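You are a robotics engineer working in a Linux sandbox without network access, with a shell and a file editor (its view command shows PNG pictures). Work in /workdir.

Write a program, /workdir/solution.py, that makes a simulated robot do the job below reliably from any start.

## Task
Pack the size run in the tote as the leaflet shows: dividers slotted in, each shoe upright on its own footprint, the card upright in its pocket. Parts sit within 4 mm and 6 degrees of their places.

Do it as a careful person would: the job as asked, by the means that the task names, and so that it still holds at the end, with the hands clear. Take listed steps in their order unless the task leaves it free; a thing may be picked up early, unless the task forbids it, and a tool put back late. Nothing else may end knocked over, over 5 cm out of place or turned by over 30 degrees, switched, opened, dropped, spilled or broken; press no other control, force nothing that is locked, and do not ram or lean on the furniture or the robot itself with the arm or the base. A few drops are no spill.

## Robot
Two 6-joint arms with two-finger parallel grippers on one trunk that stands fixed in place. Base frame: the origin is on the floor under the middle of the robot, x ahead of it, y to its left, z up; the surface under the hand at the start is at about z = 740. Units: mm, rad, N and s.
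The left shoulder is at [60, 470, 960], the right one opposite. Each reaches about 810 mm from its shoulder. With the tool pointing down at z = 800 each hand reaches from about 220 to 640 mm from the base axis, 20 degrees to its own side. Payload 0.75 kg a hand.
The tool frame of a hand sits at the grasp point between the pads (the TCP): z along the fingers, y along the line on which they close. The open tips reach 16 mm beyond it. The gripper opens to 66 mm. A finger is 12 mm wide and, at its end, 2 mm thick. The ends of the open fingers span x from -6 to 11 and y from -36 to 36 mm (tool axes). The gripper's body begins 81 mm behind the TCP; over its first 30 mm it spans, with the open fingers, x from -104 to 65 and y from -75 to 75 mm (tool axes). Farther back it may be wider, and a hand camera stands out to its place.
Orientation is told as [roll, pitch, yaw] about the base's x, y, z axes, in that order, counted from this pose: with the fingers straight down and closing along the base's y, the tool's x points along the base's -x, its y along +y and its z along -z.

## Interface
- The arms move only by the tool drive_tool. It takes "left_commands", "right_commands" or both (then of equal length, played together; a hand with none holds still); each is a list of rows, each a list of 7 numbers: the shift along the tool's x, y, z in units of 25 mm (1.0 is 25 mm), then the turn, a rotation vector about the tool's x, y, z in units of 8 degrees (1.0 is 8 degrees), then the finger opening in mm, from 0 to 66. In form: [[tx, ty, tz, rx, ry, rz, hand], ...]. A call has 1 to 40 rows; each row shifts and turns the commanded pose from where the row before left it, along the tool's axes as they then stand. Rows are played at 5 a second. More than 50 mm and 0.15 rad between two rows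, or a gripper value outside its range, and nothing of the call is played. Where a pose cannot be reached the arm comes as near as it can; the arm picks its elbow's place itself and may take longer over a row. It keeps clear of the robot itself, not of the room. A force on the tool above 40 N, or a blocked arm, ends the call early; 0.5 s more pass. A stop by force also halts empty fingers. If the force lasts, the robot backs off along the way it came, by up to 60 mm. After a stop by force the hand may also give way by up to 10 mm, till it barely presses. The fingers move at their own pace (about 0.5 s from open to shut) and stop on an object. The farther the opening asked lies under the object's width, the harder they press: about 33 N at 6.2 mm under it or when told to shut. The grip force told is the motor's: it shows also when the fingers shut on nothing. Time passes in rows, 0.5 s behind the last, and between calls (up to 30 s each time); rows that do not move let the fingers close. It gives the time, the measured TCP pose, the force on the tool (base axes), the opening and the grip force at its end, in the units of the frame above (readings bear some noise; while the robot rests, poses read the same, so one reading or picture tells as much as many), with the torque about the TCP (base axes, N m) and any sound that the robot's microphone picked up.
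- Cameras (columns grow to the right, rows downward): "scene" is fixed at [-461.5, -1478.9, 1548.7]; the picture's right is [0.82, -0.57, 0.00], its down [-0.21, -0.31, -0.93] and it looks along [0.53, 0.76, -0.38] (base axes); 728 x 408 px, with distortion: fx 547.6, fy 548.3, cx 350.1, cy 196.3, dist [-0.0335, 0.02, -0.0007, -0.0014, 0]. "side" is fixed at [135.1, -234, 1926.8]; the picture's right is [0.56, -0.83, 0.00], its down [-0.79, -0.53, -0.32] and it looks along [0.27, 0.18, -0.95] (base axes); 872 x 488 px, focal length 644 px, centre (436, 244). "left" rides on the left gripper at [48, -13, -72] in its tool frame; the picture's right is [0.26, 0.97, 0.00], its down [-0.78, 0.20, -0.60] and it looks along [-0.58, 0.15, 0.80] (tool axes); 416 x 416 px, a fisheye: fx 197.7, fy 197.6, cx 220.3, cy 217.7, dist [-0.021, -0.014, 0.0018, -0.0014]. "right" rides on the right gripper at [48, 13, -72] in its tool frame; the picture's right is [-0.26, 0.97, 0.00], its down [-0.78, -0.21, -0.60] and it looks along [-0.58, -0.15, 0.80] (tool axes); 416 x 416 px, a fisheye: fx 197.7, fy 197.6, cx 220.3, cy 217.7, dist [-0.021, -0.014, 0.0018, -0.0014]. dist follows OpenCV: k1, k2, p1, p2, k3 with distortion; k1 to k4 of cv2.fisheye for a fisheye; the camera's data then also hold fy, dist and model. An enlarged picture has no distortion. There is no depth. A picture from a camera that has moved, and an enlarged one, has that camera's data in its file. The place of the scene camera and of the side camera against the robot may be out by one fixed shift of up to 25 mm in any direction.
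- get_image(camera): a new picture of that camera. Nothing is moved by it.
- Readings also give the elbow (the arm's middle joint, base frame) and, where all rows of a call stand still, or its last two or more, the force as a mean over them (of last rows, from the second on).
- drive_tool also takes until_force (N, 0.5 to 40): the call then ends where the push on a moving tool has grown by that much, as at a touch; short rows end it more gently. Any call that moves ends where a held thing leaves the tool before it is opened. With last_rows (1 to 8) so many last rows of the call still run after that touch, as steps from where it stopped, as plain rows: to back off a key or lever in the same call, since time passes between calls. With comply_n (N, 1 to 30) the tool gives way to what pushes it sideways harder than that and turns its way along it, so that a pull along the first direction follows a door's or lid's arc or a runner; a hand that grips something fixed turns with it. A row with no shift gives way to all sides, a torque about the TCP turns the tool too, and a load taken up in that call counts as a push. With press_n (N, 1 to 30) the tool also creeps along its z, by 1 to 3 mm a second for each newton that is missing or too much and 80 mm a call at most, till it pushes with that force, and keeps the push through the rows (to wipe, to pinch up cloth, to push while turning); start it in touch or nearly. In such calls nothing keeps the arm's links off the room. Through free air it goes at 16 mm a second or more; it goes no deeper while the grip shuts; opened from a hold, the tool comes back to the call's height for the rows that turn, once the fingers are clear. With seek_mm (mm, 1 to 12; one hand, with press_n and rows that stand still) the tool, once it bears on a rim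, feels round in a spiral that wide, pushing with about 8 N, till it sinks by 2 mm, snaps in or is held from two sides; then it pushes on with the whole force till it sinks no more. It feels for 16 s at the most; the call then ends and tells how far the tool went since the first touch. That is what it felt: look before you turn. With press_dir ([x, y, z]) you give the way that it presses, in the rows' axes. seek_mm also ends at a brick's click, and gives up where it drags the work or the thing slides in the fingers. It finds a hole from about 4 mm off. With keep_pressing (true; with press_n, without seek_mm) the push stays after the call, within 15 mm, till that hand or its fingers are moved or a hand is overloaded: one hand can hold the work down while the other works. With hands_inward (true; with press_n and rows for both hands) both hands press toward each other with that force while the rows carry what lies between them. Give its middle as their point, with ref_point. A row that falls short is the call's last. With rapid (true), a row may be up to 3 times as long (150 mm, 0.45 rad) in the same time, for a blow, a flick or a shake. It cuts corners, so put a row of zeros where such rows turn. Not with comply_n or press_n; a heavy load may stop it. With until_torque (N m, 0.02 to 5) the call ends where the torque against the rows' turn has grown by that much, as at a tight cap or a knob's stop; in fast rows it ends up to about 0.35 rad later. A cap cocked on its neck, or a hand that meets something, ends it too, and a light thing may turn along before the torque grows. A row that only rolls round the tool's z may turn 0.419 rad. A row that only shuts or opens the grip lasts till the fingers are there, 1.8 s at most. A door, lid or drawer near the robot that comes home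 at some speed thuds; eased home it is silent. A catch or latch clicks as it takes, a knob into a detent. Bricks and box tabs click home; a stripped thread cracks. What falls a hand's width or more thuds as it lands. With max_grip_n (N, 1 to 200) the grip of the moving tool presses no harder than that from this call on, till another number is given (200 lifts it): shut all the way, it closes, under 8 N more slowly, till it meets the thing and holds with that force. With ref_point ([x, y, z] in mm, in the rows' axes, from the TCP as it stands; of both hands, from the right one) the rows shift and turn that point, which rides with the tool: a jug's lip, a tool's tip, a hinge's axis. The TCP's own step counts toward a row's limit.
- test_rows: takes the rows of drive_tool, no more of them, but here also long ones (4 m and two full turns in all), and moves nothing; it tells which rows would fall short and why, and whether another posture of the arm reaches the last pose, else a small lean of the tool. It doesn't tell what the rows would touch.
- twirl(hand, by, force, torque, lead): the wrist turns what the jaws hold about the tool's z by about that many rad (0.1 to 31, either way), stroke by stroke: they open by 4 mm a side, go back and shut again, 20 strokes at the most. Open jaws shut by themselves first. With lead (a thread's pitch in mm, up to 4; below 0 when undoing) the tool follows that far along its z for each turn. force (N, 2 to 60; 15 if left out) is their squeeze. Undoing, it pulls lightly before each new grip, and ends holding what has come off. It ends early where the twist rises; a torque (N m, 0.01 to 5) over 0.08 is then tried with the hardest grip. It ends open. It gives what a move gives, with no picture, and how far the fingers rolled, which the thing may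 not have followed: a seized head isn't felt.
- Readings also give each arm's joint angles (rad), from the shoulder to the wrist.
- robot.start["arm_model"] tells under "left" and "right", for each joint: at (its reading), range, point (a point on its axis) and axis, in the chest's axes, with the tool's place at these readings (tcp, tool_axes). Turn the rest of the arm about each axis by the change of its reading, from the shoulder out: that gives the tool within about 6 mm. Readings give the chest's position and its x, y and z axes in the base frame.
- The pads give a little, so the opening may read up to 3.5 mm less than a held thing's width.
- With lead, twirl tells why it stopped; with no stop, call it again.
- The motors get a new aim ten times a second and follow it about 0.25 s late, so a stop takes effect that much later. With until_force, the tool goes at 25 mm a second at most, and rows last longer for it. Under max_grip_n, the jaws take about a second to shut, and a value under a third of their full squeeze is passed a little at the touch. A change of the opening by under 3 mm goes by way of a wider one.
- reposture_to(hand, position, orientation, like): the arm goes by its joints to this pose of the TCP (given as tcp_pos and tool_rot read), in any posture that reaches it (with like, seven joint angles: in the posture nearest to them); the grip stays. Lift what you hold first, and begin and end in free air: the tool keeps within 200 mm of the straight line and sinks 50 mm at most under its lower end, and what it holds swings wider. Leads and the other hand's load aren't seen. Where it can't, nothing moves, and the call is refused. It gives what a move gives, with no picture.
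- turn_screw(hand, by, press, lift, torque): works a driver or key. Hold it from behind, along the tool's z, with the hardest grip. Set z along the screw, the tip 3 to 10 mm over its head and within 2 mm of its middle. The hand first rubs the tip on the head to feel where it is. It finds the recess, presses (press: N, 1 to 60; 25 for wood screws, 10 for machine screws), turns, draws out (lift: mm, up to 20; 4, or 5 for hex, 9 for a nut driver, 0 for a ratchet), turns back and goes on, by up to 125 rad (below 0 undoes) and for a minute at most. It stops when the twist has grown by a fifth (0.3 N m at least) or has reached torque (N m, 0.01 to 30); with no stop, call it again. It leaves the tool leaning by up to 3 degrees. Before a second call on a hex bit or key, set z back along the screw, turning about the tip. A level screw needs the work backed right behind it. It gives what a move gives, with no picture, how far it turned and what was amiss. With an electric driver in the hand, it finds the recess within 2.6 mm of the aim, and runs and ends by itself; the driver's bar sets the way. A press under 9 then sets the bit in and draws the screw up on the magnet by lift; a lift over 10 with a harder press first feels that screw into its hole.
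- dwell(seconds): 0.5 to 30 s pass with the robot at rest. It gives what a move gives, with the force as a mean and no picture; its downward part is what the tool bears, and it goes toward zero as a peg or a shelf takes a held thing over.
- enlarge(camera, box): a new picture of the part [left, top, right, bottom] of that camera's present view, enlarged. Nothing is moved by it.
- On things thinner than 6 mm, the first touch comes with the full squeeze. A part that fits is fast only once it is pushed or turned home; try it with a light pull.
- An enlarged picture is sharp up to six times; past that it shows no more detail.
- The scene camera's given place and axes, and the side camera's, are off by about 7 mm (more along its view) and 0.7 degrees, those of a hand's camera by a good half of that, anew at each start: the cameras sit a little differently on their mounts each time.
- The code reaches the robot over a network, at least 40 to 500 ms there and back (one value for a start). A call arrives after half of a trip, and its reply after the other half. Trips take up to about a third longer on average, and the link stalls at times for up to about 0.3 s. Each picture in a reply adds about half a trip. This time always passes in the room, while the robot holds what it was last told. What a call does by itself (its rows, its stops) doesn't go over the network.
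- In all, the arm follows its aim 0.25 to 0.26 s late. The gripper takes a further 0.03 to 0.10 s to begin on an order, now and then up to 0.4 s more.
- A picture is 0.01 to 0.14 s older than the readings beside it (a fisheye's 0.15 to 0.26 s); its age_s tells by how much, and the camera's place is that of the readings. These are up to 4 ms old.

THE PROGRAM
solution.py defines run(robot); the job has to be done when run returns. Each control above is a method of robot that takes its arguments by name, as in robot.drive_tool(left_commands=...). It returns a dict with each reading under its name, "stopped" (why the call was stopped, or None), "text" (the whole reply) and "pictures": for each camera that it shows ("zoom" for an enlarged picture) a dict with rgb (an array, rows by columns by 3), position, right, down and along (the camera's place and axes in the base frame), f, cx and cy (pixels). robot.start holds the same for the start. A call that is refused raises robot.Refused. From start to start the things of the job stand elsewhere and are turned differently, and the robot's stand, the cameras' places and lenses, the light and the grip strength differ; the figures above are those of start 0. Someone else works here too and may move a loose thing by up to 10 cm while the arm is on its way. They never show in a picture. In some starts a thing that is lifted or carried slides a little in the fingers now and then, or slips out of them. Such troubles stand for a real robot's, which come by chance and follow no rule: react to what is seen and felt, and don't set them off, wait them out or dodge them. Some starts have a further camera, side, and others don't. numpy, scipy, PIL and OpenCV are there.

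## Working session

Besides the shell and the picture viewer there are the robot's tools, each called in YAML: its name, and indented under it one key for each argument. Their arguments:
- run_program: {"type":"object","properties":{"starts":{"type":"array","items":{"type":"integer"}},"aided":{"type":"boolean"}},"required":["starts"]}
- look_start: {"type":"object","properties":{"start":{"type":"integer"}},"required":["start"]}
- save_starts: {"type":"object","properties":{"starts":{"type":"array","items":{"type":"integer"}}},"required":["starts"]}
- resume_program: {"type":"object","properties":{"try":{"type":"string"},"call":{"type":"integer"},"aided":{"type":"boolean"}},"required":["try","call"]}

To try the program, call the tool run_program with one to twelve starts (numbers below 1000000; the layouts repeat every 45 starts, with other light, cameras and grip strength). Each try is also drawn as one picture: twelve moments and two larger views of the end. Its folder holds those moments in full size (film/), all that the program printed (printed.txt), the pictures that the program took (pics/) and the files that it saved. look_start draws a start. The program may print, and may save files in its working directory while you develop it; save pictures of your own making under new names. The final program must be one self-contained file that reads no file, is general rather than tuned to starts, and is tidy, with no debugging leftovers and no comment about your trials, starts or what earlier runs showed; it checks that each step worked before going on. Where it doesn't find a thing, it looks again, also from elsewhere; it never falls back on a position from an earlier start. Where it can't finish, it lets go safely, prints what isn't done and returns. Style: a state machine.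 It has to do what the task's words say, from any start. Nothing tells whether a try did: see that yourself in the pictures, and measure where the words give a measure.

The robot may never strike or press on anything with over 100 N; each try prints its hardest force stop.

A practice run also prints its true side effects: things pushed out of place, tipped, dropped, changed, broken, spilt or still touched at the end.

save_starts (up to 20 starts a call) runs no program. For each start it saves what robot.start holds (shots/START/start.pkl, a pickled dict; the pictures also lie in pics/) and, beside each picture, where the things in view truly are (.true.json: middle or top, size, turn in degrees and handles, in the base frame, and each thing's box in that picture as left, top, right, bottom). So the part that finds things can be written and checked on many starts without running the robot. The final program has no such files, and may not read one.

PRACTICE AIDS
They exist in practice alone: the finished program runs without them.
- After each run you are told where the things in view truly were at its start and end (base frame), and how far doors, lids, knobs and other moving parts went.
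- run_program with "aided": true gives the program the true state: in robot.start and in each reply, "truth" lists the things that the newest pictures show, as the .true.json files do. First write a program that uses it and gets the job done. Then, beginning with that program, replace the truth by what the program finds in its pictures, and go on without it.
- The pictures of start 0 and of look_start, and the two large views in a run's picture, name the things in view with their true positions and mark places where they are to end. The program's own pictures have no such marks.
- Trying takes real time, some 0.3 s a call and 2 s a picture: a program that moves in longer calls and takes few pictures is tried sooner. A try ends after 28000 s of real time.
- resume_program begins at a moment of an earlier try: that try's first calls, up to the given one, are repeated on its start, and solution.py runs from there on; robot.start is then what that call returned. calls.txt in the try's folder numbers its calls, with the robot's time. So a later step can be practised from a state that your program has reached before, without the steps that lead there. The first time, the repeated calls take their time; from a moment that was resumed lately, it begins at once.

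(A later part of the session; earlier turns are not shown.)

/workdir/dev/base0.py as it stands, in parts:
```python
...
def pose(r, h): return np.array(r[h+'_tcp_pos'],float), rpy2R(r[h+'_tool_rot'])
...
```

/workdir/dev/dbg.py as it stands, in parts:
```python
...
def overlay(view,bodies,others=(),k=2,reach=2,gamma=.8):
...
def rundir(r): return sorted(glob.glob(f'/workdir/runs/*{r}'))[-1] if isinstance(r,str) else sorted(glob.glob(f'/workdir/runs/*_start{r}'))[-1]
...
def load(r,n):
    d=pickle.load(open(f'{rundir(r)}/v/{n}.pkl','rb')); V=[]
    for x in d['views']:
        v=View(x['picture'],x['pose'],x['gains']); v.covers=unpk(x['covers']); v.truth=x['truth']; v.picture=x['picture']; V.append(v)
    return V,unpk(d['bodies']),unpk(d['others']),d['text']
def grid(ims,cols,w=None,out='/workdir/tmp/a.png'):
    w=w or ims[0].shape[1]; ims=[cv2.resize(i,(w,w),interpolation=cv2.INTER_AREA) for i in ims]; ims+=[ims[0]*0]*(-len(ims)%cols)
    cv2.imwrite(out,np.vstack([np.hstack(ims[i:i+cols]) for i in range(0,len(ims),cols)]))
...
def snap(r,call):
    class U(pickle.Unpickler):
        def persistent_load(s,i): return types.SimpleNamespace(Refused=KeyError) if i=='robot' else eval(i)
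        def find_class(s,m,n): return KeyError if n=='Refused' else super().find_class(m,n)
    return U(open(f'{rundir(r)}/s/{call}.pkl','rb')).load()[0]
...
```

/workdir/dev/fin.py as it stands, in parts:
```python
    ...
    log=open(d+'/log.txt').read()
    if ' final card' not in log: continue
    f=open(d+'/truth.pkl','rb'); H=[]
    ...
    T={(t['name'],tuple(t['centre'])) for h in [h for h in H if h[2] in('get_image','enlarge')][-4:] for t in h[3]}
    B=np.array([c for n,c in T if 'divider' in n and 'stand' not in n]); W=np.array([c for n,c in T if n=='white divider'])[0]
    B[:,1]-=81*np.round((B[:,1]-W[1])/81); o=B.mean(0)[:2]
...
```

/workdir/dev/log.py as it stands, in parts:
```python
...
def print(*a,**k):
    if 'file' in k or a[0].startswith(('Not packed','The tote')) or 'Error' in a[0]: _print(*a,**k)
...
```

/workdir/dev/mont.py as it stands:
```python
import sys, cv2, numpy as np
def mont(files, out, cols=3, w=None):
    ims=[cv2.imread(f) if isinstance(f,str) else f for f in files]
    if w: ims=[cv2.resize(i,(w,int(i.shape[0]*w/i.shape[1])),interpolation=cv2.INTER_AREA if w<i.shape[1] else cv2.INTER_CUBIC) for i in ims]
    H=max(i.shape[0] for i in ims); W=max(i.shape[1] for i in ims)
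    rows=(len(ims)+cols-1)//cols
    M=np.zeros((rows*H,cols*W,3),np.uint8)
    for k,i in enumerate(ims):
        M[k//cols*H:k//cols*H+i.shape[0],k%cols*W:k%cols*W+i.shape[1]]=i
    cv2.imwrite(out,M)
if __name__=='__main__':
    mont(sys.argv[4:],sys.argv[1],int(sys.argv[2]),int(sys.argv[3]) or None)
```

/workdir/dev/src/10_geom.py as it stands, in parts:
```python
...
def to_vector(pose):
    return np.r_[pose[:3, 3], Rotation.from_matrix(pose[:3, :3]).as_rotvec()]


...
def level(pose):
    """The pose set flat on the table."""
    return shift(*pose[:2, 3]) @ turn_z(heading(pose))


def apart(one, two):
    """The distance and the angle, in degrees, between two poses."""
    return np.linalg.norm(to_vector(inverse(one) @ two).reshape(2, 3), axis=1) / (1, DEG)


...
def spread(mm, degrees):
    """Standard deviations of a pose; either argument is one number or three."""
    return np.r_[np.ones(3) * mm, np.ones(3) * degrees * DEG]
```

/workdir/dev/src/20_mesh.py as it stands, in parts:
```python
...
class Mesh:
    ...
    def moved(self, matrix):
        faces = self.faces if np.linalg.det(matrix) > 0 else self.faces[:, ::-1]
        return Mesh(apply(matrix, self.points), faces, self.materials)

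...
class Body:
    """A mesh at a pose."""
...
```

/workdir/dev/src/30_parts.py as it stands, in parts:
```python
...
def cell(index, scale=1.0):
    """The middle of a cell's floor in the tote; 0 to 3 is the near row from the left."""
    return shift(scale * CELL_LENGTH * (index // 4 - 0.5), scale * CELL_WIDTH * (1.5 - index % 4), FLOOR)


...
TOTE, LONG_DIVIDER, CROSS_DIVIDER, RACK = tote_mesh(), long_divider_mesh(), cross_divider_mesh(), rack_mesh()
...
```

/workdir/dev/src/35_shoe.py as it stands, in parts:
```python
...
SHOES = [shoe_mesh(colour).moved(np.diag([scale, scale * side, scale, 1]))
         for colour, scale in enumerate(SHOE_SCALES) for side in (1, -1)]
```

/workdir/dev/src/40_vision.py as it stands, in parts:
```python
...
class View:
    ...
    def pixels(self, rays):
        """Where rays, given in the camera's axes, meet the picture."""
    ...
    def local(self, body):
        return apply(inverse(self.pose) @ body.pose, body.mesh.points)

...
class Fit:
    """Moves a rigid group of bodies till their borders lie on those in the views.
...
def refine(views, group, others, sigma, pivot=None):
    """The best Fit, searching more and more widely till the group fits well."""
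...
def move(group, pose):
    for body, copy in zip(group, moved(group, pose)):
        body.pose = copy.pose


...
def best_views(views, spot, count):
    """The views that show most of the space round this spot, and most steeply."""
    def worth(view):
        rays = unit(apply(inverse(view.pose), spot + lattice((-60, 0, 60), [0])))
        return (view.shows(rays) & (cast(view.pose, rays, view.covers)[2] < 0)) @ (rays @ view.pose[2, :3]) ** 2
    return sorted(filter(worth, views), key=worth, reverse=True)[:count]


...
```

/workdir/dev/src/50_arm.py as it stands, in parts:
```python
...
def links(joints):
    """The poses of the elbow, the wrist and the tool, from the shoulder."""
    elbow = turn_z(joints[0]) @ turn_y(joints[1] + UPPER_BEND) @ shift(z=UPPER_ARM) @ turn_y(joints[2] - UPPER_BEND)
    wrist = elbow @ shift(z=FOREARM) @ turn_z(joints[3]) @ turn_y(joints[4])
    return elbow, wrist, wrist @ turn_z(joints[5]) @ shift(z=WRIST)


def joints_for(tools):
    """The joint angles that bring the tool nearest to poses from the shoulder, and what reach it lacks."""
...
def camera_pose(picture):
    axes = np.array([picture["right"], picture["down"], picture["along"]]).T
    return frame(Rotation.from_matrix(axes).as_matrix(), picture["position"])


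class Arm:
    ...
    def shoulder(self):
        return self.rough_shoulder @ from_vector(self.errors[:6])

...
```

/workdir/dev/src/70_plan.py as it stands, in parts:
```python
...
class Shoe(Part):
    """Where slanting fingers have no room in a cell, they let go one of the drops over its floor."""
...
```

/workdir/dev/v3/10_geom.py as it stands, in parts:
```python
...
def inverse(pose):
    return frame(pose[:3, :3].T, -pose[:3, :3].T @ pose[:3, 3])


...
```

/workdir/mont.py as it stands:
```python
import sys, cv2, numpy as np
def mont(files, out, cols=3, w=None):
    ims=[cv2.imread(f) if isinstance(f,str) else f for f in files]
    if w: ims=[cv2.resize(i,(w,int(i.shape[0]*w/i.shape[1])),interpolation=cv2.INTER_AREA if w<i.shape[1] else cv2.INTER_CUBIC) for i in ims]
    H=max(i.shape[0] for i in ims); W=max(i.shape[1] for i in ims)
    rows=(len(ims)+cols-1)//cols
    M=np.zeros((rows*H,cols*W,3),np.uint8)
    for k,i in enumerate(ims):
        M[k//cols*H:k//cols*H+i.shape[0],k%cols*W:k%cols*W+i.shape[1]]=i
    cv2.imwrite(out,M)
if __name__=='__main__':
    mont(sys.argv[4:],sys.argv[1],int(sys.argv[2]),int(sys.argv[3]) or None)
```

```bash
cd /workdir/dev && awk '/== inspect/{p=1} p' ../runs/032_start24/log.txt | grep -E "==|tote|anchor|check .* green|miss|plan 0" | cut -c1-130 | head -70; grep -E "misses" ../runs/032_start24/log.txt | cut -c1-160 | sed -n '10p;20,21p'; grep -E "check .* green|miss 0\.|  tote |anchor" ../runs/032_start24/log.txt | grep -B3 -A1 "  check" | cut -c1-130 | head -24
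```

```text
897 1459s == inspect card 
911 1489s     tote 0.77 610 [-0.46  0.03 -0.   -0.   -0.    0.05] 
911 1489s     anchor 0.85 226 [-0.12 -1.41  0.36 -0.1   0.06 -0.07] 
911 1489s     anchor 0.7 87 [ 2.09 -1.01 -1.3   0.17  0.23  0.12] 
911 1489s     anchor 0.76 164 [ 0.01 -0.71  0.17 -0.04  0.   -0.06] 
911 1489s     anchor 0.85 133 [ 2.24 -0.48 -0.42 -0.19 -0.42 -0.25] 
911 1489s   check left green shoe 0.72 181 [ 1.46  1.16 -0.   -0.06  0.06 -3.02]  [v132]
911 1489s   check right green shoe 0.79 199 [ 0.41  3.15 -0.07 -0.04 -0.    1.6 ]  [v133]
911 1489s == plan card 
911 1489s plan 0 left green shoe [right at [-19.   0.  50.] pitch 20 roll 4 flip 0 w 45/45/53 -> [ 86. 122.   4.] [0. 0. 0.] ] 
911 1489s == pick left green shoe 
914 1512s     tote 0.67 85 [ 0.35  1.32  0.   -0.   -0.   -0.31] 
924 1527s == carry left green shoe 
926 1530s == set_down left green shoe 
930 1536s     tote 0.78 271 [ 0.74  1.51 -0.   -0.   -0.    0.01] 
930 1536s     anchor 0.74 69 [-1.46 -1.07 -0.62  0.1  -0.05 -0.01] 
930 1536s     anchor 0.96 243 [-0.14 -0.94  0.67 -0.09  0.03  0.05] 
941 1550s     tote 0.78 222 [-0.27  0.15 -0.   -0.    0.    0.11] 
941 1550s     anchor 0.82 67 [-1.58 -0.31 -1.44  0.09 -0.02 -0.  ] 
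941 1550s     anchor 0.96 192 [-0.36 -0.95  0.98 -0.04  0.09 -0.  ] 
947 1560s == release left green shoe 
951 1567s == check left green shoe 
954 1568s     tote 0.78 258 [-0.1   0.97 -0.   -0.   -0.    0.17] 
954 1568s     anchor 0.74 81 [-1.3  -0.98  3.69 -0.2  -0.63  0.07] 
954 1568s     anchor 0.94 221 [-0.36 -1.04  1.04  0.    0.17  0.01] 
954 1568s   check left green shoe 0.66 174 [-0.43  1.32  0.7  -0.04  0.03  0.77]  [v141]
954 1568s   miss 0.35 True 
954 1568s == plan left green shoe 
954 1568s plan 0 right green shoe [right at [-19.   0.  46.] pitch 0 roll 4 flip 0 w 45/45/53 -> [86. 41.  4.] [0. 0. 0.] ] 
954 1568s == pick right green shoe 
958 1578s     tote 0.73 97 [-0.47 -0.24  0.   -0.   -0.   -0.23] 
970 1595s == carry right green shoe 
972 1597s == set_down right green shoe 
976 1601s     tote 0.88 320 [ 0.37  0.37 -0.   -0.    0.    0.16] 
976 1601s     anchor 0.73 59 [-0.44 -1.05 -0.34 -0.01 -0.02 -0.05] 
976 1601s     anchor 0.95 266 [ 0.72 -1.71  0.72 -0.16  0.05  0.02] 
987 1613s     tote 0.86 268 [-0.81 -0.19 -0.   -0.   -0.    0.12] 
987 1613s     anchor 0.79 54 [-1.11  1.51 -0.24  0.31  0.19  0.08] 
987 1613s     anchor 0.95 212 [ 0.4  -1.78  1.76 -0.05 -0.01 -0.04] 
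992 1621s == release right green shoe 
996 1627s == check right green shoe 
999 1629s     tote 0.79 279 [ 0.99 -0.11 -0.   -0.    0.    0.34] 
999 1629s     anchor 0.89 111 [-0.22  1.59  1.09 -0.28  0.06 -0.17] 
999 1629s     anchor 0.93 215 [ 0.85 -1.08  1.06 -0.07 -0.08  0.12] 
999 1629s   check right green shoe 0.7 193 [ 1.33 -0.87 -0.24  0.02  0.11 -0.81]  [v146]
999 1629s   miss 0.4 True 
999 1629s == plan right green shoe 
999 1629s == inspect right green shoe 
1013 1659s     tote 0.76 505 [-2.36 -1.11 -0.    0.    0.   -0.31] 
1013 1659s     anchor 0.9 211 [-0.77 -1.62  1.77 -0.1   0.02 -0.04] 
1013 1659s     anchor 0.7 85 [ 1.13 -1.6   0.04  0.21  0.09  0.08] 
1013 1659s     anchor 0.89 139 [ 0.21 -0.14  0.23 -0.11  0.01  0.06] 
1013 1659s     anchor 0.83 133 [ 1.88 -0.98 -0.27 -0.19 -0.34 -0.2 ] 
1013 1659s   check left green shoe 0.68 169 [ 0.45  2.09  0.12  0.02  0.1  -0.45]  [v151]
1013 1659s   check right green shoe 0.85 211 [ 1.06  3.77 -0.18 -0.01 -0.06  1.9 ]  [v152]
1013 1659s == plan right green shoe 
1013 1659s plan 0 right green shoe [right at [-19.   0.  46.] pitch 0 roll 0 flip 0 w 45/45/53 -> [86. 40.  4.] [-0.  0.  0.] ] 
1013 1659s == pick right green shoe 
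1016 1675s     tote 0.68 97 [-0.07  0.85 -0.    0.   -0.   -0.31] 
1027 1692s == carry right green shoe 
1029 1694s == set_down right green shoe 
1033 1701s     tote 0.84 309 [ 1.64  0.23  0.   -0.   -0.    0.03] 
1033 1701s     anchor 0.79 78 [ 0.76  1.41  1.07 -0.27  0.1   0.12] 
1033 1701s     anchor 0.93 252 [ 0.81 -1.59  0.09 -0.21 -0.08 -0.02] 
1044 1715s     tote 0.94 248 [-0.63  0.96  0.   -0.   -0.    0.12] 
1044 1715s     anchor 0.85 64 [-1.15 -0.29 -0.87  0.01  0.23  0.03] 
1044 1715s     anchor 0.95 213 [ 0.98 -1.77  0.84 -0.03 -0.02  0.  ] 
1048 1721s == release right green shoe 
1052 1727s == check right green shoe 
1055 1728s     tote 0.79 288 [ 0.33  0.16  0.    0.   -0.   -0.01] 
33 81s   misses right 2.1 [-10.45  25.28  -0.67   0.13   0.42  -2.88  -0.26  -0.4    0.03   0.52   1.38  -2.99  -2.67   0.58  -0.68  -0.06  -0.04  -0.19] 
64 158s   misses left 2.7 [-29.08  -5.93  -0.37   0.05   0.01   1.44   0.13   0.09  -0.07   1.31  -1.77   1.56  -2.03   1.1    1.84   0.47   0.03   0.16] 
68 166s   misses right 2.1 [-10.44  25.29  -0.67   0.13   0.43  -2.88  -0.26  -0.41   0.03   0.52   1.37  -3.01  -2.71   0.59  -0.69  -0.07  -0.03  -0.19] 
670 1103s     tote 0.73 298 [-1.24  0.38 -0.   -0.   -0.    0.01] 
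670 1103s     anchor 0.78 151 [-1.81 -0.08 -0.64 -0.01 -0.13  0.12] 
670 1103s     anchor 0.95 219 [-0.78 -1.09  0.93  0.04  0.05  0.03] 
670 1103s   check left green shoe 0.94 249 [1.54 0.73 0.2  0.02 0.05 0.01]  [v100]
670 1103s   miss 0.43 True 
--
713 1177s     tote 0.78 387 [-0.95 -0.68  0.   -0.   -0.   -0.  ] 
713 1177s     anchor 0.72 192 [ 1.4   1.42 -0.08 -0.16 -0.03  0.06] 
713 1177s     anchor 0.96 174 [ 0.22 -0.9   0.83 -0.03 -0.15  0.03] 
713 1177s   check right green shoe 0.92 244 [ 0.27  0.71  0.08  0.05 -0.11 -0.22]  [v105]
713 1177s   miss 0.19 True 
--
911 1489s     anchor 0.7 87 [ 2.09 -1.01 -1.3   0.17  0.23  0.12] 
911 1489s     anchor 0.76 164 [ 0.01 -0.71  0.17 -0.04  0.   -0.06] 
911 1489s     anchor 0.85 133 [ 2.24 -0.48 -0.42 -0.19 -0.42 -0.25] 
911 1489s   check left green shoe 0.72 181 [ 1.46  1.16 -0.   -0.06  0.06 -3.02]  [v132]
911 1489s   check right green shoe 0.79 199 [ 0.41  3.15 -0.07 -0.04 -0.    1.6 ]  [v133]
914 1512s     tote 0.67 85 [ 0.35  1.32  0.   -0.   -0.   -0.31] 
--
954 1568s     tote 0.78 258 [-0.1   0.97 -0.   -0.   -0.    0.17] 
954 1568s     anchor 0.74 81 [-1.3  -0.98  3.69 -0.2  -0.63  0.07] 
954 1568s     anchor 0.94 221 [-0.36 -1.04  1.04  0.    0.17  0.01] 
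954 1568s   check left green shoe 0.66 174 [-0.43  1.32  0.7  -0.04  0.03  0.77]  [v141]
954 1568s   miss 0.35 True 
```

```bash
cd /workdir/dev && awk '/== inspect/{p=1} p' ../runs/032_start27/log.txt | grep -E "==|tote|anchor|check .* green|miss|plan 0" | cut -c1-130 | head -40;  grep -E "check left green|miss 0\.|  tote |anchor" ../runs/032_start27/log.txt | grep -B3 -A1 "  check" | cut -c1-130 | head -18; cat dbg.py show.py
```

```text
1068 1512s == inspect card 
1082 1540s     tote 0.6 468 [-0.86 -0.82  0.    0.   -0.    0.11] 
1082 1540s     anchor 0.71 137 [-1.19  0.66  0.92 -0.02 -0.03 -0.11] 
1082 1540s     anchor 0.47 102 [ 1.57  0.66  1.96 -0.18 -0.03  0.19] 
1082 1540s     anchor 0.63 131 [-0.41 -1.17 -0.64 -0.05 -0.01 -0.06] 
1082 1540s     anchor 0.66 103 [-0.67 -0.45 -0.15  0.04 -0.21 -0.31] 
1082 1540s   check left green shoe 0.8 135 [-1.44  1.9  -0.22 -0.06 -0.01  1.07]  [v153]
1082 1540s   check right green shoe 0.67 147 [ 0.13  1.57 -0.07 -0.02 -0.06  0.  ]  [v154]
1082 1540s == plan card 
1082 1540s plan 0 left green shoe [left at [-19.   0.  50.] pitch 15 roll 4 flip 0 w 45/45/53 -> [ 86. 121.   4.] [-0.  0.  0.] ] 
1082 1540s == pick left green shoe 
1086 1558s     tote 0.62 75 [-1.17 -2.91  0.   -0.    0.   -0.05] 
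1098 1572s == carry left green shoe 
1100 1574s == set_down left green shoe 
1104 1577s     tote 0.83 194 [ 0.65 -1.85  0.    0.   -0.    0.32] 
1104 1577s     anchor 0.93 69 [ 1.48 -2.12 -0.19 -0.2  -0.04  0.03] 
1104 1577s     anchor 0.96 137 [-0.31 -1.71 -0.78 -0.25  0.07 -0.11] 
1116 1588s     tote 0.77 153 [0.68 0.42 0.   0.   0.   0.41] 
1116 1588s     anchor 0.78 90 [ 0.44 -0.24 -0.06  0.16 -0.33  0.36] 
1116 1588s     anchor 0.88 95 [ 0.46 -0.86 -2.4  -0.37 -0.27  0.43] 
1126 1598s == release left green shoe 
1130 1605s == check left green shoe 
1133 1606s     tote 0.8 209 [-1.63 -1.76  0.    0.   -0.   -0.59] 
1133 1606s     anchor 0.75 82 [-0.19  0.21  1.88 -0.1  -0.08  0.12] 
1133 1606s     anchor 0.98 126 [ 0.29  0.22 -1.76  0.    0.17 -0.19] 
1133 1606s   check left green shoe 0.81 222 [-0.58  0.69  0.11 -0.08 -0.05 -0.4 ]  [v162]
1133 1606s   miss 0.22 True 
1133 1606s == plan left green shoe 
1133 1606s == inspect left green shoe 
1147 1629s     tote 0.58 419 [-0.75  2.12 -0.    0.    0.   -0.06] 
1147 1629s     anchor 0.72 128 [-0.35 -0.37  1.64 -0.15  0.01 -0.11] 
1147 1629s     anchor 0.53 116 [ 1.65 -0.2   1.94 -0.22 -0.19  0.27] 
1147 1629s     anchor 0.69 131 [ 0.13 -0.2   0.17  0.02 -0.06  0.02] 
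1147 1629s     anchor 0.66 103 [-1.57  0.8  -0.18 -0.1  -0.3  -0.33] 
1147 1629s   check left green shoe 0.75 124 [ 1.14  0.95  0.03 -0.04 -0.05  1.02]  [v167]
1147 1629s   check right green shoe 0.67 146 [ 0.24  0.11 -0.1  -0.02 -0.06  0.22]  [v168]
1147 1629s == finish left green shoe 
423 580s     tote 0.92 670 [ 0.49  0.81 -0.   -0.   -0.    0.02] 
423 580s     anchor 0.93 380 [-0.05  0.56 -0.06  0.06  0.09  0.03] 
423 580s     anchor 0.93 303 [ 0.41 -0.63 -0.14 -0.05  0.08  0.04] 
423 580s   check left green shoe 0.91 252 [-0.52  2.06  0.22  0.01  0.02  0.82]  [v77]
427 595s     tote 0.91 368 [ 0.71  0.57  0.    0.   -0.    0.06] 
--
870 1249s     tote 0.87 423 [-0.2  -0.41  0.    0.   -0.    0.03] 
870 1249s     anchor 0.84 195 [-0.84 -1.41  0.58 -0.16 -0.17  0.17] 
870 1249s     anchor 0.97 238 [ 0.51  0.1  -1.06 -0.03 -0.03 -0.12] 
870 1249s   check left green shoe 0.93 264 [-1.61  1.04 -0.03 -0.07 -0.07 -0.82]  [v125]
870 1249s   miss 0.48 True 
--
1082 1540s     anchor 0.47 102 [ 1.57  0.66  1.96 -0.18 -0.03  0.19] 
1082 1540s     anchor 0.63 131 [-0.41 -1.17 -0.64 -0.05 -0.01 -0.06] 
1082 1540s     anchor 0.66 103 [-0.67 -0.45 -0.15  0.04 -0.21 -0.31] 
1082 1540s   check left green shoe 0.8 135 [-1.44  1.9  -0.22 -0.06 -0.01  1.07]  [v153]
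1086 1558s     tote 0.62 75 [-1.17 -2.91  0.   -0.    0.   -0.05] 
--
import sys,glob,pickle,time,os
sys.path.insert(0,'/workdir/dev')
for _f in sorted(glob.glob('/workdir/dev/src/*.py')): exec(compile(open(_f).read(),_f,'exec'))
from mont import mont
np.set_printoptions(precision=2,suppress=True,linewidth=200)
PAL=np.array([[255,120,190],[255,220,0],[0,200,90],[255,0,0],[140,80,20],[70,90,200],[255,200,255],[0,0,0],[255,255,255],[230,230,180],[170,160,130],[90,90,90]],np.uint8)
def picpose(p): return frame(Rotation.from_matrix(np.array([p['right'],p['down'],p['along']]).T).as_matrix(),p['position'])
def overlay(view,bodies,others=(),k=2,reach=2,gamma=.8):
    im=cv2.resize((255*np.clip(view.rgb[...,::-1]/255,0,1)**gamma).astype(np.uint8),None,fx=k,fy=k,interpolation=cv2.INTER_CUBIC)
    for b in bodies:
        P,A,M,M2=view.outline(b,list(bodies)+[o for o in others if not any(o is x for x in bodies)])
        if not len(P): continue
        off,found=view.find_borders(P,A,M,M2,reach*max(1,round(view.f/200)))
        for uv,o,f in zip(view.pixels(P),off,found):
            cv2.circle(im,tuple(np.rint(((uv+.5)*k-.5)*16).astype(int)),18,(0,0,255) if not f else (0,255,0) if abs(o)<.8*max(1,view.f/200)**.5 else (255,255,0),-1,cv2.LINE_AA,4)
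    return im
def labels(view,k=2): return cv2.resize(PAL[view.shares.argmax(2)][...,::-1],None,fx=k,fy=k,interpolation=cv2.INTER_NEAREST)
def floor_gains(pic,pose,tote):
    v=View(pic,pose,[1,1,1]); P,A,M,M2=v.outline(tote,[]); off,found=v.find_borders(P,A,M,M2,3); k=found&(M<4)
    t=np.median(tint(v.colours((unit(P)+A*4/v.f)[None])[0])[k],0); d=np.exp((TINTS[BLUE]-t)*1.06); return np.array([d[0],1,d[1]])
def LOG(*a,**k):
    if a[0]=="find": print("   ",a[1],[f[0] for f in a[3]],*a[4:])
    else: print(*a)
def rundir(r): return sorted(glob.glob(f'/workdir/runs/*{r}'))[-1] if isinstance(r,str) else sorted(glob.glob(f'/workdir/runs/*_start{r}'))[-1]
def unpk(l): return [Body(eval(n),p) for n,p in l if n]
def load(r,n):
    d=pickle.load(open(f'{rundir(r)}/v/{n}.pkl','rb')); V=[]
    for x in d['views']:
        v=View(x['picture'],x['pose'],x['gains']); v.covers=unpk(x['covers']); v.truth=x['truth']; v.picture=x['picture']; V.append(v)
    return V,unpk(d['bodies']),unpk(d['others']),d['text']
def grid(ims,cols,w=None,out='/workdir/tmp/a.png'):
    w=w or ims[0].shape[1]; ims=[cv2.resize(i,(w,w),interpolation=cv2.INTER_AREA) for i in ims]; ims+=[ims[0]*0]*(-len(ims)%cols)
    cv2.imwrite(out,np.vstack([np.hstack(ims[i:i+cols]) for i in range(0,len(ims),cols)]))
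import json
def layout(s):
    A=[json.load(open(f))['things'] for f in glob.glob(f'/workdir/shots/{s%45}/pics/*.true.json')]; out={}
    for n in {t['name'] for T in A for t in T}: out[n]=max([[t for t in T if t['name']==n] for T in A],key=len)
    return out
import types
def snap(r,call):
    class U(pickle.Unpickler):
        def persistent_load(s,i): return types.SimpleNamespace(Refused=KeyError) if i=='robot' else eval(i)
        def find_class(s,m,n): return KeyError if n=='Refused' else super().find_class(m,n)
    return U(open(f'{rundir(r)}/s/{call}.pkl','rb')).load()[0]
exec('def DESCRIBE'+open('/workdir/dev/log.py').read().split('def DESCRIBE')[1].split('def TRUE')[0])
def fresh(r,c):
    old=snap(r,c); rob=types.SimpleNamespace(start=pickle.load(open('/workdir/shots/0/start.pkl','rb')),Refused=KeyError); job=Job(rob)
    for a,b in zip(job.bench.things,old.bench.things):
        a.pose=b.pose; a.packed=getattr(b,'packed',0)
        if getattr(b,'stand',0) is None: a.stand=None
    for a,b in zip(job.bench.arms,old.bench.arms): a.errors,a.rough_shoulder,a.readings=b.errors,b.rough_shoulder,b.readings
    return job
from dbg import *
# show.py cols width run:n[l|r][.k] n ...
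ims=[]
for n in sys.argv[3:]:
    if ':' in n: r,n=n.split(':')
    n,_,k=n.partition('.'); V,B,O,t=load(r,n.rstrip('lr'))
    for v in ([V[int(k)]] if k else V):
        im=labels(v) if n.endswith('l') else overlay(v,[] if n.endswith('r') else B,O); cv2.putText(im,n,(8,40),0,1.3,(255,255,255),3); ims.append(im)
grid(ims,int(sys.argv[1]),int(sys.argv[2]))
```

```bash
cd /workdir/dev && cat > t35.py <<'EOF'
from dbg import *
ims=[]
for r,n in (('032_start24',133),('032_start24',141),('032_start24',105)):
    V,B,O,t=load(r,n)
    for v in V:
        im=overlay(v,B+[o for o in O if o.mesh in(TOTE,LONG_DIVIDER,CROSS_DIVIDER)],O,k=4)
        c=v.pixels(v.local(B[0])); m=(c.min(0)+c.max(0))/2*4; h=max(np.ptp(c,axis=0).max()*4*.7,200)
        ims.append(cv2.getRectSubPix(im,(int(2*h),int(2*h)),tuple(map(float,m))))
grid(ims[:6],3,520)
EOF
python3 t35.py
```

```text
(no output)
```

View /workdir/tmp/a.png

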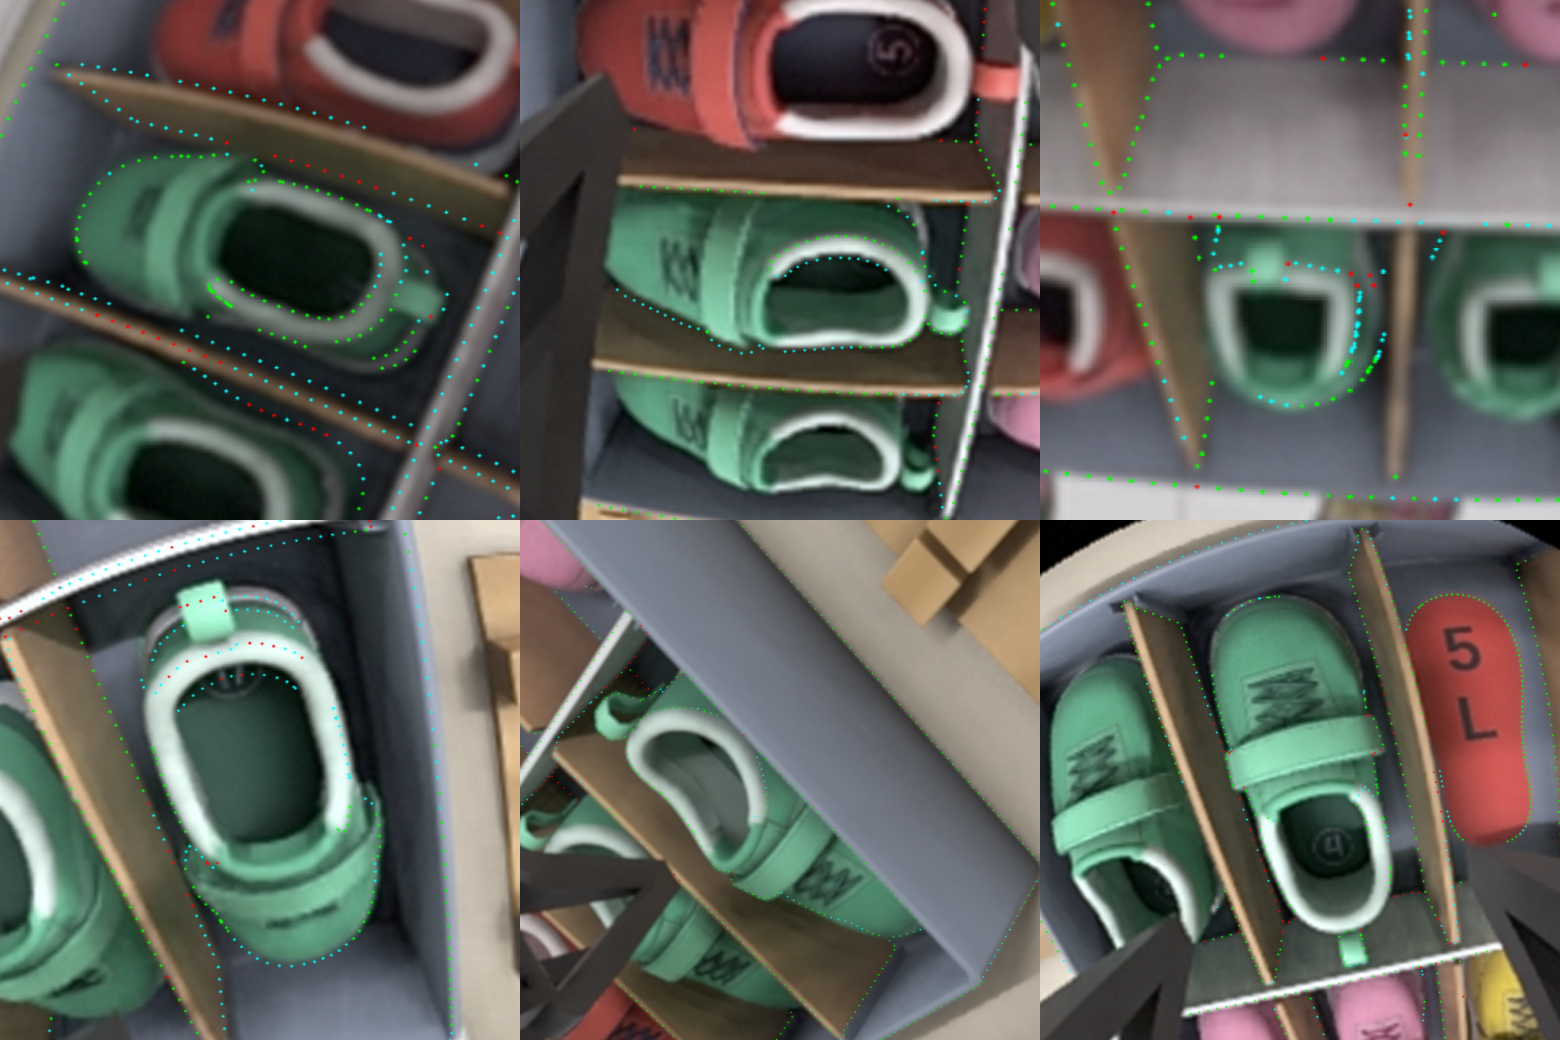

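```bash
cd /workdir/dev && cat > t36.py <<'EOF'
from dbg import *
import re
def LOG(*a,**k): pass
def raw(job,v):
    c=[]
    for a in job.bench.arms:
        q=joints_for(inverse(a.told_shoulder)@camera_pose(v.picture)@inverse(a.told_mount))[0]
        c.append(a.shoulder@links(q+a.errors[6:12])[2]@a.mount)
    return min(c,key=lambda p:apart(p,v.pose)@(1,5))
def setpose(v,p): v.covers=moved(v.covers,p@inverse(v.pose)@v.covers[0].pose); v.pose=p
def tie(V,R,scene,div,sig,always):
    for v,p in zip(V,R): setpose(v,p)
    scene=[Body(b.mesh,b.pose) for b in scene]; tote=scene[0]
    inside=[b for b in scene if (abs((inverse(tote.pose)@b.pose)[:2,3])<(183,164)).all()]
    G=[tote]+[b for b in inside if div and b.mesh in(LONG_DIVIDER,CROSS_DIVIDER)]
    f=refine(V,G,scene,spread((3,3,.01),(.001,.001,1)))
    if f.quality>.55 and f.matched>150 and (always or np.linalg.norm(f.vector/spread(1.5,.4))>1): move(inside,level(f.pose))
    if sig:
        for v in V:
            f=Fit([v],G,scene,spread(*sig),(4,2,1.2),v.pose)
            if f.quality>.3 and f.matched>40: setpose(v,inverse(f.motion)@v.pose)
    return scene
VAR={'A':(0,(1.5,.25),0),'B':(1,(1.5,.25),0),'C':(1,(.7,.15),1),'D':(1,None,1),'E':(0,(.5,.1),1)}
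play=Shoe.play; out=[]
for d in sum([sorted(glob.glob('/workdir/runs/'+a+'*')) for a in sys.argv[2:]],[]):
    r=d.split('/')[-1]; log=open(d+'/log.txt').read()
    if ' final card' not in log: continue
    job=snap(r,min(int(f[:-4]) for f in os.listdir(d+'/s')))
    pre,post=log.split('== inspect')[:2]; post=post.split('== ')[0]
    sets=[[int(n)] for n in re.findall(r'  check .* shoe .*\[v(\d+)\]\n.* miss 0\.',pre)]+[[int(n) for n in re.findall(r'  check .* shoe .*\[v(\d+)\]',post)]]
    for ns in sets:
        L=[load(r,n) for n in ns]; V=list({tuple(v.picture['position']):v for l in L for v in l[0]}.values())
        scene=L[-1][2]+L[-1][1]; R=[raw(job,v) for v in V]; meshes=[l[1][0].mesh for l in L]
        T={(t['name'],tuple(t['centre'])) for v in V for t in v.truth or []}
        res={}
        for k,var in VAR.items():
            S=tie(V,R,scene,*var)
            for m in meshes:
                b=[b for b in S if b.mesh is m][0]; f=refine(best_views(V,b.middle,3),[b],S,play); i=[m is x for x in SHOES].index(True)
                res.setdefault(i,{})[k]=np.r_[(inverse(S[0].pose@cell(i))@f.pose)[:2,3],f.quality,f.closeness]
            if k=='D': Rm=S[0].pose[:2,:2]
        for i in res:
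            e=np.full(2,np.nan)
            W=[np.array(c[:2]) for n,c in T if n=='white divider']+[np.array(c[:2])+(3.5,0) for n,c in T if 'tote' in n]*2
            if W:
                W+=[np.array(c[:2])-Rm@(0,81*round((c[1]-W[0][1])/81)) for n,c in T if n=='brown divider']
                e=min([Rm.T@(np.array(c[:2])-np.mean(W,0))-cell(i)[:2,3] for n,c in T if n.endswith('shoe')],key=np.linalg.norm)
            out.append((r,len(ns)>1,i,e,res[i]))
    pickle.dump(out,open(sys.argv[1],'wb'))
EOF
cat > t37.py <<'EOF'
import pickle,sys,numpy as np
np.set_printoptions(precision=2,suppress=True,linewidth=200)
O=sum([pickle.load(open(f,'rb')) for f in sys.argv[1:]],[])
for fin in (0,1):
    S=[o for o in O if o[1]==fin and np.linalg.norm(o[3])<9]
    for k in S[0][4]:
        E=np.array([o[4][k][:2]-o[3] for o in S]); n=np.linalg.norm(E,axis=1)
        print(fin,k,len(S),'mean',E.mean(0),'sd',E.std(0),'p90/max',np.percentile(n,[90,97,100]),'q',np.mean([o[4][k][2:] for o in S],0))
EOF
(OMP_NUM_THREADS=1 timeout 560 python3 t36.py /tmp/o1.pkl 031_start1 032_start24 032_start27 & OMP_NUM_THREADS=1 timeout 560 python3 t36.py /tmp/o2.pkl 031_start5 031_start6 031_start8 031_start9; wait); python3 t37.py /tmp/o1.pkl /tmp/o2.pkl
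```

```text
0 A 50 mean [-0.14  0.09] sd [0.56 0.61] p90/max [1.18 1.61 2.12] q [0.89 0.71]
0 B 50 mean [-0.12  0.19] sd [0.58 0.59] p90/max [1.33 1.78 1.82] q [0.9  0.72]
0 C 50 mean [-0.13  0.18] sd [0.57 0.54] p90/max [1.33 1.52 1.73] q [0.9  0.72]
0 D 50 mean [-0.21  0.19] sd [0.65 1.05] p90/max [1.95 2.39 2.96] q [0.88 0.64]
0 E 50 mean [-0.28  0.16] sd [0.62 0.59] p90/max [1.16 1.97 2.29] q [0.9  0.71]
1 A 48 mean [-0.63  0.26] sd [0.57 0.54] p90/max [1.57 1.87 1.92] q [0.84 0.63]
1 B 48 mean [-0.37  0.44] sd [0.64 0.51] p90/max [1.34 1.74 1.91] q [0.85 0.65]
1 C 48 mean [-0.41  0.41] sd [0.63 0.46] p90/max [1.42 1.69 1.93] q [0.86 0.65]
1 D 48 mean [-0.41  0.48] sd [0.88 0.58] p90/max [1.9  2.16 2.48] q [0.84 0.61]
1 E 48 mean [-0.49  0.23] sd [0.56 0.49] p90/max [1.25 1.7  2.29] q [0.85 0.64]
```

```bash
cd /workdir/dev && python3 - <<'EOF'
import pickle,numpy as np,collections
np.set_printoptions(precision=2,suppress=True,linewidth=200)
O=sum([pickle.load(open(f,'rb')) for f in ('/tmp/o1.pkl','/tmp/o2.pkl')],[])
print(collections.Counter((o[0],bool(np.linalg.norm(o[3])<9)) for o in O))
for o in O:
    if o[0].startswith('032') and o[2]>3: print(o[0],int(o[1]),o[2],*[f"{k} {v[0]:5.1f} {v[1]:5.1f} {v[3]:.2f} |" for k,v in o[4].items()])
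EOF
```

```text
Counter({('031_start12', True): 17, ('031_start54', True): 17, ('031_start10', True): 16, ('031_start14', True): 16, ('031_start61', True): 16, ('031_start8', True): 16})
```

```bash
cd /workdir/dev && (OMP_NUM_THREADS=1 timeout 560 python3 t36.py /tmp/o3.pkl 032_start24 032_start21 032_start22 & OMP_NUM_THREADS=1 timeout 560 python3 t36.py /tmp/o4.pkl 032_start27 032_start30 031_start902; wait); python3 - <<'EOF'
import pickle,numpy as np,collections
O=sum([pickle.load(open(f,'rb')) for f in ('/tmp/o3.pkl','/tmp/o4.pkl')],[])
for o in O:
    if (o[0][-2:] in('24','27') and o[2]>3) or max(np.linalg.norm(v[:2]+(.5,0)) for v in o[4].values())>2.6: print(o[0],int(o[1]),o[2],*[f"{k} {v[0]:5.1f} {v[1]:5.1f} {v[3]:.2f} |" for k,v in o[4].items()])
EOF
```

```text
032_start24 0 4 A   1.0   0.8 0.73 | B   1.4   1.0 0.73 | C   1.4   1.0 0.73 | D   1.5   0.7 0.61 | E   1.1   0.7 0.73 |
032_start24 0 5 A  -0.7   0.8 0.71 | B   0.1   1.2 0.72 | C   0.0   1.2 0.72 | D  -0.1   2.0 0.63 | E  -0.4   0.9 0.71 |
032_start24 0 6 A  -2.4   0.1 0.69 | B  -2.1   0.1 0.70 | C  -2.1   0.0 0.70 | D  -2.3  -1.8 0.55 | E  -2.5   0.2 0.68 |
032_start24 0 7 A  -0.7  -0.6 0.65 | B  -0.3  -0.5 0.78 | C  -0.3  -0.6 0.79 | D   0.0  -2.3 0.63 | E  -0.4  -0.7 0.75 |
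032_start24 1 0 A  -0.9   2.7 0.63 | B  -0.7   2.0 0.62 | C  -0.8   2.1 0.62 | D  -2.1   2.2 0.53 | E  -1.0   2.7 0.63 |
032_start24 1 4 A   2.5   1.0 0.67 | B   1.2   1.1 0.71 | C   1.5   1.2 0.73 | D   2.3   1.3 0.62 | E   2.7   0.8 0.68 |
032_start24 1 5 A   0.7   1.3 0.65 | B  -0.1   1.4 0.66 | C   0.0   1.3 0.69 | D   0.3   1.4 0.57 | E   0.9   1.1 0.69 |
032_start24 1 6 A  -2.2   0.1 0.70 | B  -2.2   0.2 0.71 | C  -2.3   0.1 0.72 | D  -1.1   0.8 0.56 | E  -2.1  -0.2 0.71 |
032_start24 1 7 A  -0.6  -0.2 0.70 | B  -0.3   0.2 0.69 | C  -0.4   0.0 0.69 | D   0.7   0.4 0.58 | E  -0.6  -0.3 0.70 |
032_start21 1 2 A  -0.6   2.7 0.58 | B  -0.6   2.4 0.60 | C  -0.7   2.6 0.59 | D  -0.6   3.1 0.59 | E  -0.7   3.0 0.58 |
032_start22 0 4 A  -0.2   0.9 0.79 | B   0.2   1.2 0.74 | C   0.4   1.2 0.75 | D   0.6   2.8 0.66 | E  -0.1   1.1 0.78 |
032_start22 0 6 A   0.8   2.6 0.65 | B   1.1   2.8 0.70 | C   1.3   2.8 0.71 | D   1.6   1.6 0.68 | E   0.9   2.9 0.71 |
032_start22 1 3 A  -1.9  -0.4 0.59 | B  -1.4  -0.9 0.72 | C  -1.5  -0.9 0.73 | D  -3.2  -1.6 0.60 | E  -2.3  -0.4 0.66 |
032_start22 1 7 A  -3.4   0.2 0.74 | B  -2.6  -0.1 0.76 | C  -2.6  -0.2 0.76 | D  -2.6   0.7 0.58 | E  -3.3   0.1 0.76 |
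032_start27 0 3 A  -0.4  -2.3 0.75 | B  -0.3  -2.3 0.74 | C  -0.3  -2.3 0.74 | D  -0.3  -2.6 0.73 | E  -0.5  -2.4 0.74 |
032_start27 0 4 A  -2.0   1.0 0.73 | B  -1.7   0.7 0.73 | C  -1.7   0.7 0.74 | D  -3.6  -0.0 0.55 | E  -1.9   0.7 0.74 |
032_start27 0 5 A  -0.7  -0.3 0.79 | B  -0.6  -0.4 0.80 | C  -0.6  -0.3 0.80 | D  -0.4   0.7 0.72 | E  -0.8  -0.2 0.78 |
032_start27 0 6 A  -0.1   0.7 0.73 | B   0.2   0.8 0.72 | C   0.2   0.7 0.72 | D   0.3   0.1 0.70 | E   0.0   0.5 0.72 |
032_start27 0 7 A  -0.2  -0.6 0.73 | B  -0.1  -0.3 0.74 | C  -0.2  -0.3 0.75 | D  -0.1  -0.9 0.73 | E  -0.4  -0.8 0.74 |
032_start27 1 4 A  -3.9   2.9 0.52 | B  -2.3   0.1 0.67 | C  -2.1   0.2 0.69 | D  -1.9   0.6 0.55 | E  -2.0   2.7 0.51 |
032_start27 1 5 A  -1.5   1.0 0.44 | B  -0.6  -0.3 0.65 | C  -0.5  -0.2 0.66 | D   0.1   0.5 0.58 | E  -0.5   1.1 0.47 |
032_start27 1 6 A  -2.4   0.3 0.52 | B  -0.2   1.1 0.57 | C  -0.1   1.2 0.60 | D   0.9   1.5 0.56 | E   0.0   0.5 0.57 |
032_start27 1 7 A  -3.1  -0.6 0.50 | B  -1.3   1.5 0.50 | C  -1.0   1.3 0.53 | D   0.6   0.5 0.63 | E  -0.2  -0.6 0.64 |
032_start30 0 3 A   2.2  -0.7 0.74 | B   2.3  -1.0 0.74 | C   2.3  -0.9 0.73 | D   2.0  -0.4 0.54 | E   2.1  -0.5 0.73 |
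032_start30 0 7 A   1.7  -0.8 0.75 | B   2.4  -1.4 0.73 | C   2.4  -1.4 0.74 | D   0.6   0.3 0.51 | E   1.4  -0.7 0.75 |
032_start30 1 7 A   1.3  -0.3 0.75 | B   2.4  -0.5 0.74 | C   2.4  -0.4 0.75 | D   0.7  -0.7 0.54 | E   1.5  -0.2 0.72 |
031_start902 1 3 A  -3.4  -1.0 0.70 | B  -3.3  -1.4 0.67 | C  -3.0  -1.4 0.68 | D  -2.4  -0.7 0.57 | E  -3.5  -0.9 0.68 |
031_start902 1 4 A  -2.6   2.2 0.52 | B  -2.4   0.9 0.63 | C  -2.4   1.0 0.63 | D  -2.9   0.9 0.60 | E  -2.7   1.6 0.55 |
```

```bash
cd /workdir/dev && head -34 ../runs/032_start25/log.txt | cut -c1-170; grep -h misses ../runs/03[12]*/log.txt | awk '{print $5}' | sort -n | tail -8 | tr '\n' ' '; echo; grep -h " sight " ../runs/03[12]*/log.txt | awk '{print $4}' | sort -n | head -20 | tr '\n' ' '
```

```text
0 0s == begin None 
2 2s == calibrate None 
6 8s sight 0.89 594 [ 25.13 -45.4  -12.5   -0.38   1.34  -0.93] [v0]
6 8s   misses right 0.1 [-33.51  -0.39  -4.78  -0.14  -0.3    0.07   0.01  -0.83  -0.8   -2.54  -1.33  -0.09   0.24  -0.48   0.1   -0.08  -0.11  -0.09] 
9 14s sight 0.97 609 [-18.58  -9.19 -10.45  -0.84  -2.5   -0.48] [v1]
9 14s   misses right 0.9 [  2.24 -11.23   6.22  -0.46  -1.34   2.35   0.21  -0.21   0.89  -1.58  -2.21   2.4    7.73 -10.05  -9.88  -0.9   -0.37  -0.23] 
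12 23s sight 0.95 626 [ 0.53  5.27  9.07  0.65 -1.38  0.88] [v2]
12 23s   misses right 2.9 [  0.37   1.2    4.51  -1.53   0.5    1.03   0.09  -3.02   1.94  -1.18  -1.9    1.13   8.33 -10.41 -11.02  -1.08  -0.66  -0.54] 
15 27s sight 0.91 569 [ 0.92 -3.66 -4.64 -1.57 -1.19 -0.52] [v3]
15 27s   misses right 5.8 [ -1.9   -0.07   2.78  -0.47  -0.54   0.77   0.07  -0.56   0.61  -0.8   -1.4    0.88   4.39  -7.37 -11.74  -0.54  -0.24  -0.19] 
18 35s sight 0.96 627 [ 1.99 -0.69  1.34  0.03  0.23  0.14] [v4]
18 35s   misses right 6.2 [-5.45  0.64  5.36 -0.41 -0.45  0.5   0.05 -0.37  0.46 -0.82 -1.46  0.59  3.1  -8.24 -9.38 -0.49 -0.2  -0.15] 
21 40s sight 0.92 631 [ 2.57 -2.43  1.39  0.33 -0.7   0.11] [v5]
21 40s   misses right 7.0 [ -7.48   6.08   4.01  -0.41  -0.07   0.02   0.    -0.47   0.41  -0.79  -1.36   0.01   2.28  -6.5  -12.27  -0.5   -0.22  -0.2 ] 
24 49s sight 0.97 648 [ 0.96 -3.06  1.8   0.44 -0.18  0.26] [v6]
24 49s   misses right 8.5 [ -8.56   9.83   1.71  -0.34  -0.01  -0.33  -0.03  -0.41   0.35  -0.75  -1.22  -0.36   0.43  -4.33 -13.99  -0.41  -0.08  -0.09] 
27 53s sight 0.97 637 [ 0.1  -1.13  0.49  0.2   0.03  0.15] [v7]
27 53s   misses right 8.9 [ -9.29  10.69   2.11  -0.31   0.02  -0.43  -0.04  -0.35   0.29  -0.76  -1.18  -0.46  -0.16  -4.25 -13.71  -0.37  -0.04  -0.06] 
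30 61s sight 0.94 683 [-1.44  1.07  0.07 -0.13 -0.12 -0.17] [v8]
30 61s   misses right 9.6 [ -8.39  10.55   1.26  -0.3   -0.    -0.41  -0.04  -0.36   0.29  -0.73  -1.13  -0.46  -0.53  -3.26 -14.05  -0.29   0.01  -0.02] 
30 61s TROUBLE the sightings of the tote do not agree  
30 61s == recover None 
30 61s == calibrate None 
33 65s sight 0.93 589 [-0.71  0.32 -0.69 -0.16 -0.22 -0.05] [v9]
33 65s   misses right 0.0 [-11.39  -0.96   1.83  -0.02  -0.1   -0.04  -0.    -0.6   -0.4   -0.62  -0.18   0.     0.08   0.06  -0.17  -0.01  -0.03  -0.02] 
36 71s sight 0.93 654 [  0.34 -21.42   5.45   0.93  -0.45  -0.4 ] [v10]
36 71s   misses right 0.3 [-14.65  16.77   7.43   0.03  -0.1   -1.12  -0.1    0.     0.16  -0.59  -1.17  -1.23  -4.91  -6.87 -10.3   -0.08   0.05   0.02] 
39 76s sight 0.97 611 [-1.29  1.61 -1.62 -0.17  0.06 -0.03] [v11]
39 76s   misses right 1.0 [ -9.2   11.12   5.02   0.24  -0.02  -0.5   -0.04   0.39  -0.06  -0.69  -1.05  -0.64  -2.54  -5.52 -13.17  -0.35  -0.01  -0.02] 
42 83s sight 0.98 635 [-1.68  4.49  1.94  0.21  0.38  0.18] [v12]
42 83s   misses right 1.0 [-11.    13.05   1.51   0.03   0.19  -0.81  -0.07   0.05  -0.02  -0.75  -1.07  -0.93  -2.15  -2.68 -15.17  -0.28   0.1    0.04] 
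45 94s sight 0.95 560 [-0.49  0.97 -0.23  0.3   0.01  0.03] [v13]
45 94s   misses right 1.0 [-10.86  13.12   1.93  -0.05   0.24  -0.81  -0.07  -0.01  -0.04  -0.76  -1.05  -0.92  -2.39  -2.67 -15.2   -0.26   0.13   0.07] 
48 100s sight 0.97 570 [0.11 0.13 0.95 0.03 0.1  0.05] [v14]
3.6 4.0 5.8 6.2 7.0 8.5 8.9 9.6 
0.83 0.84 0.85 0.85 0.85 0.86 0.86 0.86 0.86 0.86 0.86 0.87 0.87 0.87 0.87 0.87 0.87 0.88 0.88 0.88 
```

```bash
cd /workdir/dev && for d in ../runs/02[2-7]* ../runs/03[12]*; do grep -h misses $d/log.txt | awk '{print $5}' | sort -n | tail -1; done | sort -n | tr '\n' ' '; cat > t38.py <<'EOF'
from dbg import *
r='032_start25'; job=snap(r,min(int(f[:-4]) for f in os.listdir(rundir(r)+'/s'))); a=job.bench.arms[1]
for n in range(10):
    V,B,O,t=load(r,n); v=V[0]
    q=joints_for(inverse(a.told_shoulder)@camera_pose(v.picture)@inverse(a.told_mount))[0]
    p=a.shoulder@links(q+a.errors[6:12])[2]@a.mount
    print(n,q,to_vector(inverse(p)@inverse(B[0].pose)@v.pose)/spread(1,1),v.picture.get('age_s'))
EOF
python3 t38.py; head -16 ../runs/032_start25/calls.txt | cut -c1-150
```

```text
2.2 2.2 2.2 2.3 2.3 2.4 2.4 2.4 2.6 2.6 2.6 2.7 2.7 2.7 2.8 2.8 2.8 2.8 2.8 2.9 2.9 2.9 2.9 2.9 2.9 2.9 2.9 2.9 3.0 3.0 3.1 3.1 3.2 3.3 3.3 3.4 3.4 3.5 3.5 3.5 3.5 3.6 3.8 4.0 4.0 9.6 0 [ 0.84  0.27  1.24  0.03  1.46 -0.21] [-2.49 -0.58 -0.78 -0.01  0.14  0.17] 0.234
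1 [ 0.27  0.68  0.64  0.44  1.65 -2.8 ] [-2.22 -1.61 -2.36 -0.04  0.13  0.21] 0.227
2 [ 1.25 -0.12  2.01 -0.48  0.87  1.66] [-1.03 -1.3   0.12 -0.11  0.04  0.05] 0.236
3 [ 0.26 -0.13  2.05  0.65  1.06 -0.64] [ 1.03 -0.99 -1.34 -0.04 -0.22 -0.01] 0.24
4 [0.35 0.61 1.04 0.52 1.28 2.79] [-0.65 -2.04 -1.38 -0.06  0.04  0.15] 0.228
5 [ 1.25  0.82  0.81 -0.57  1.49  2.26] [ 0.92 -1.64 -0.11 -0.12 -0.    0.04] 0.22
6 [ 1.01  0.96  0.65 -0.52  1.49 -2.51] [-0.77 -2.31 -1.14  0.01 -0.04  0.09] 0.237
7 [ 0.58  0.42  1.67  0.35  0.57 -2.86] [-1.11 -1.83 -0.71  0.01  0.12  0.15] 0.212
8 [0.77 0.32 1.96 0.11 0.29 0.61] [-0.93 -0.53  0.55  0.02  0.02  0.06] 0.236
9 [ 0.7   0.24  1.31  0.08  1.44 -0.35] [-2.22 -0.86 -0.51  0.02  0.09  0.15] 0.234
1 0.9 s reposture_to
2 1.7 s reposture_to
3 3.5 s drive_tool
4 6.9 s drive_tool
5 8.0 s dwell
6 8.0 s get_image
7 13.2 s drive_tool
8 14.3 s dwell
9 14.4 s get_image
10 21.7 s drive_tool
11 22.8 s dwell
12 22.8 s get_image
13 26.2 s drive_tool
14 27.3 s dwell
15 27.3 s get_image
16 33.8 s drive_tool
```

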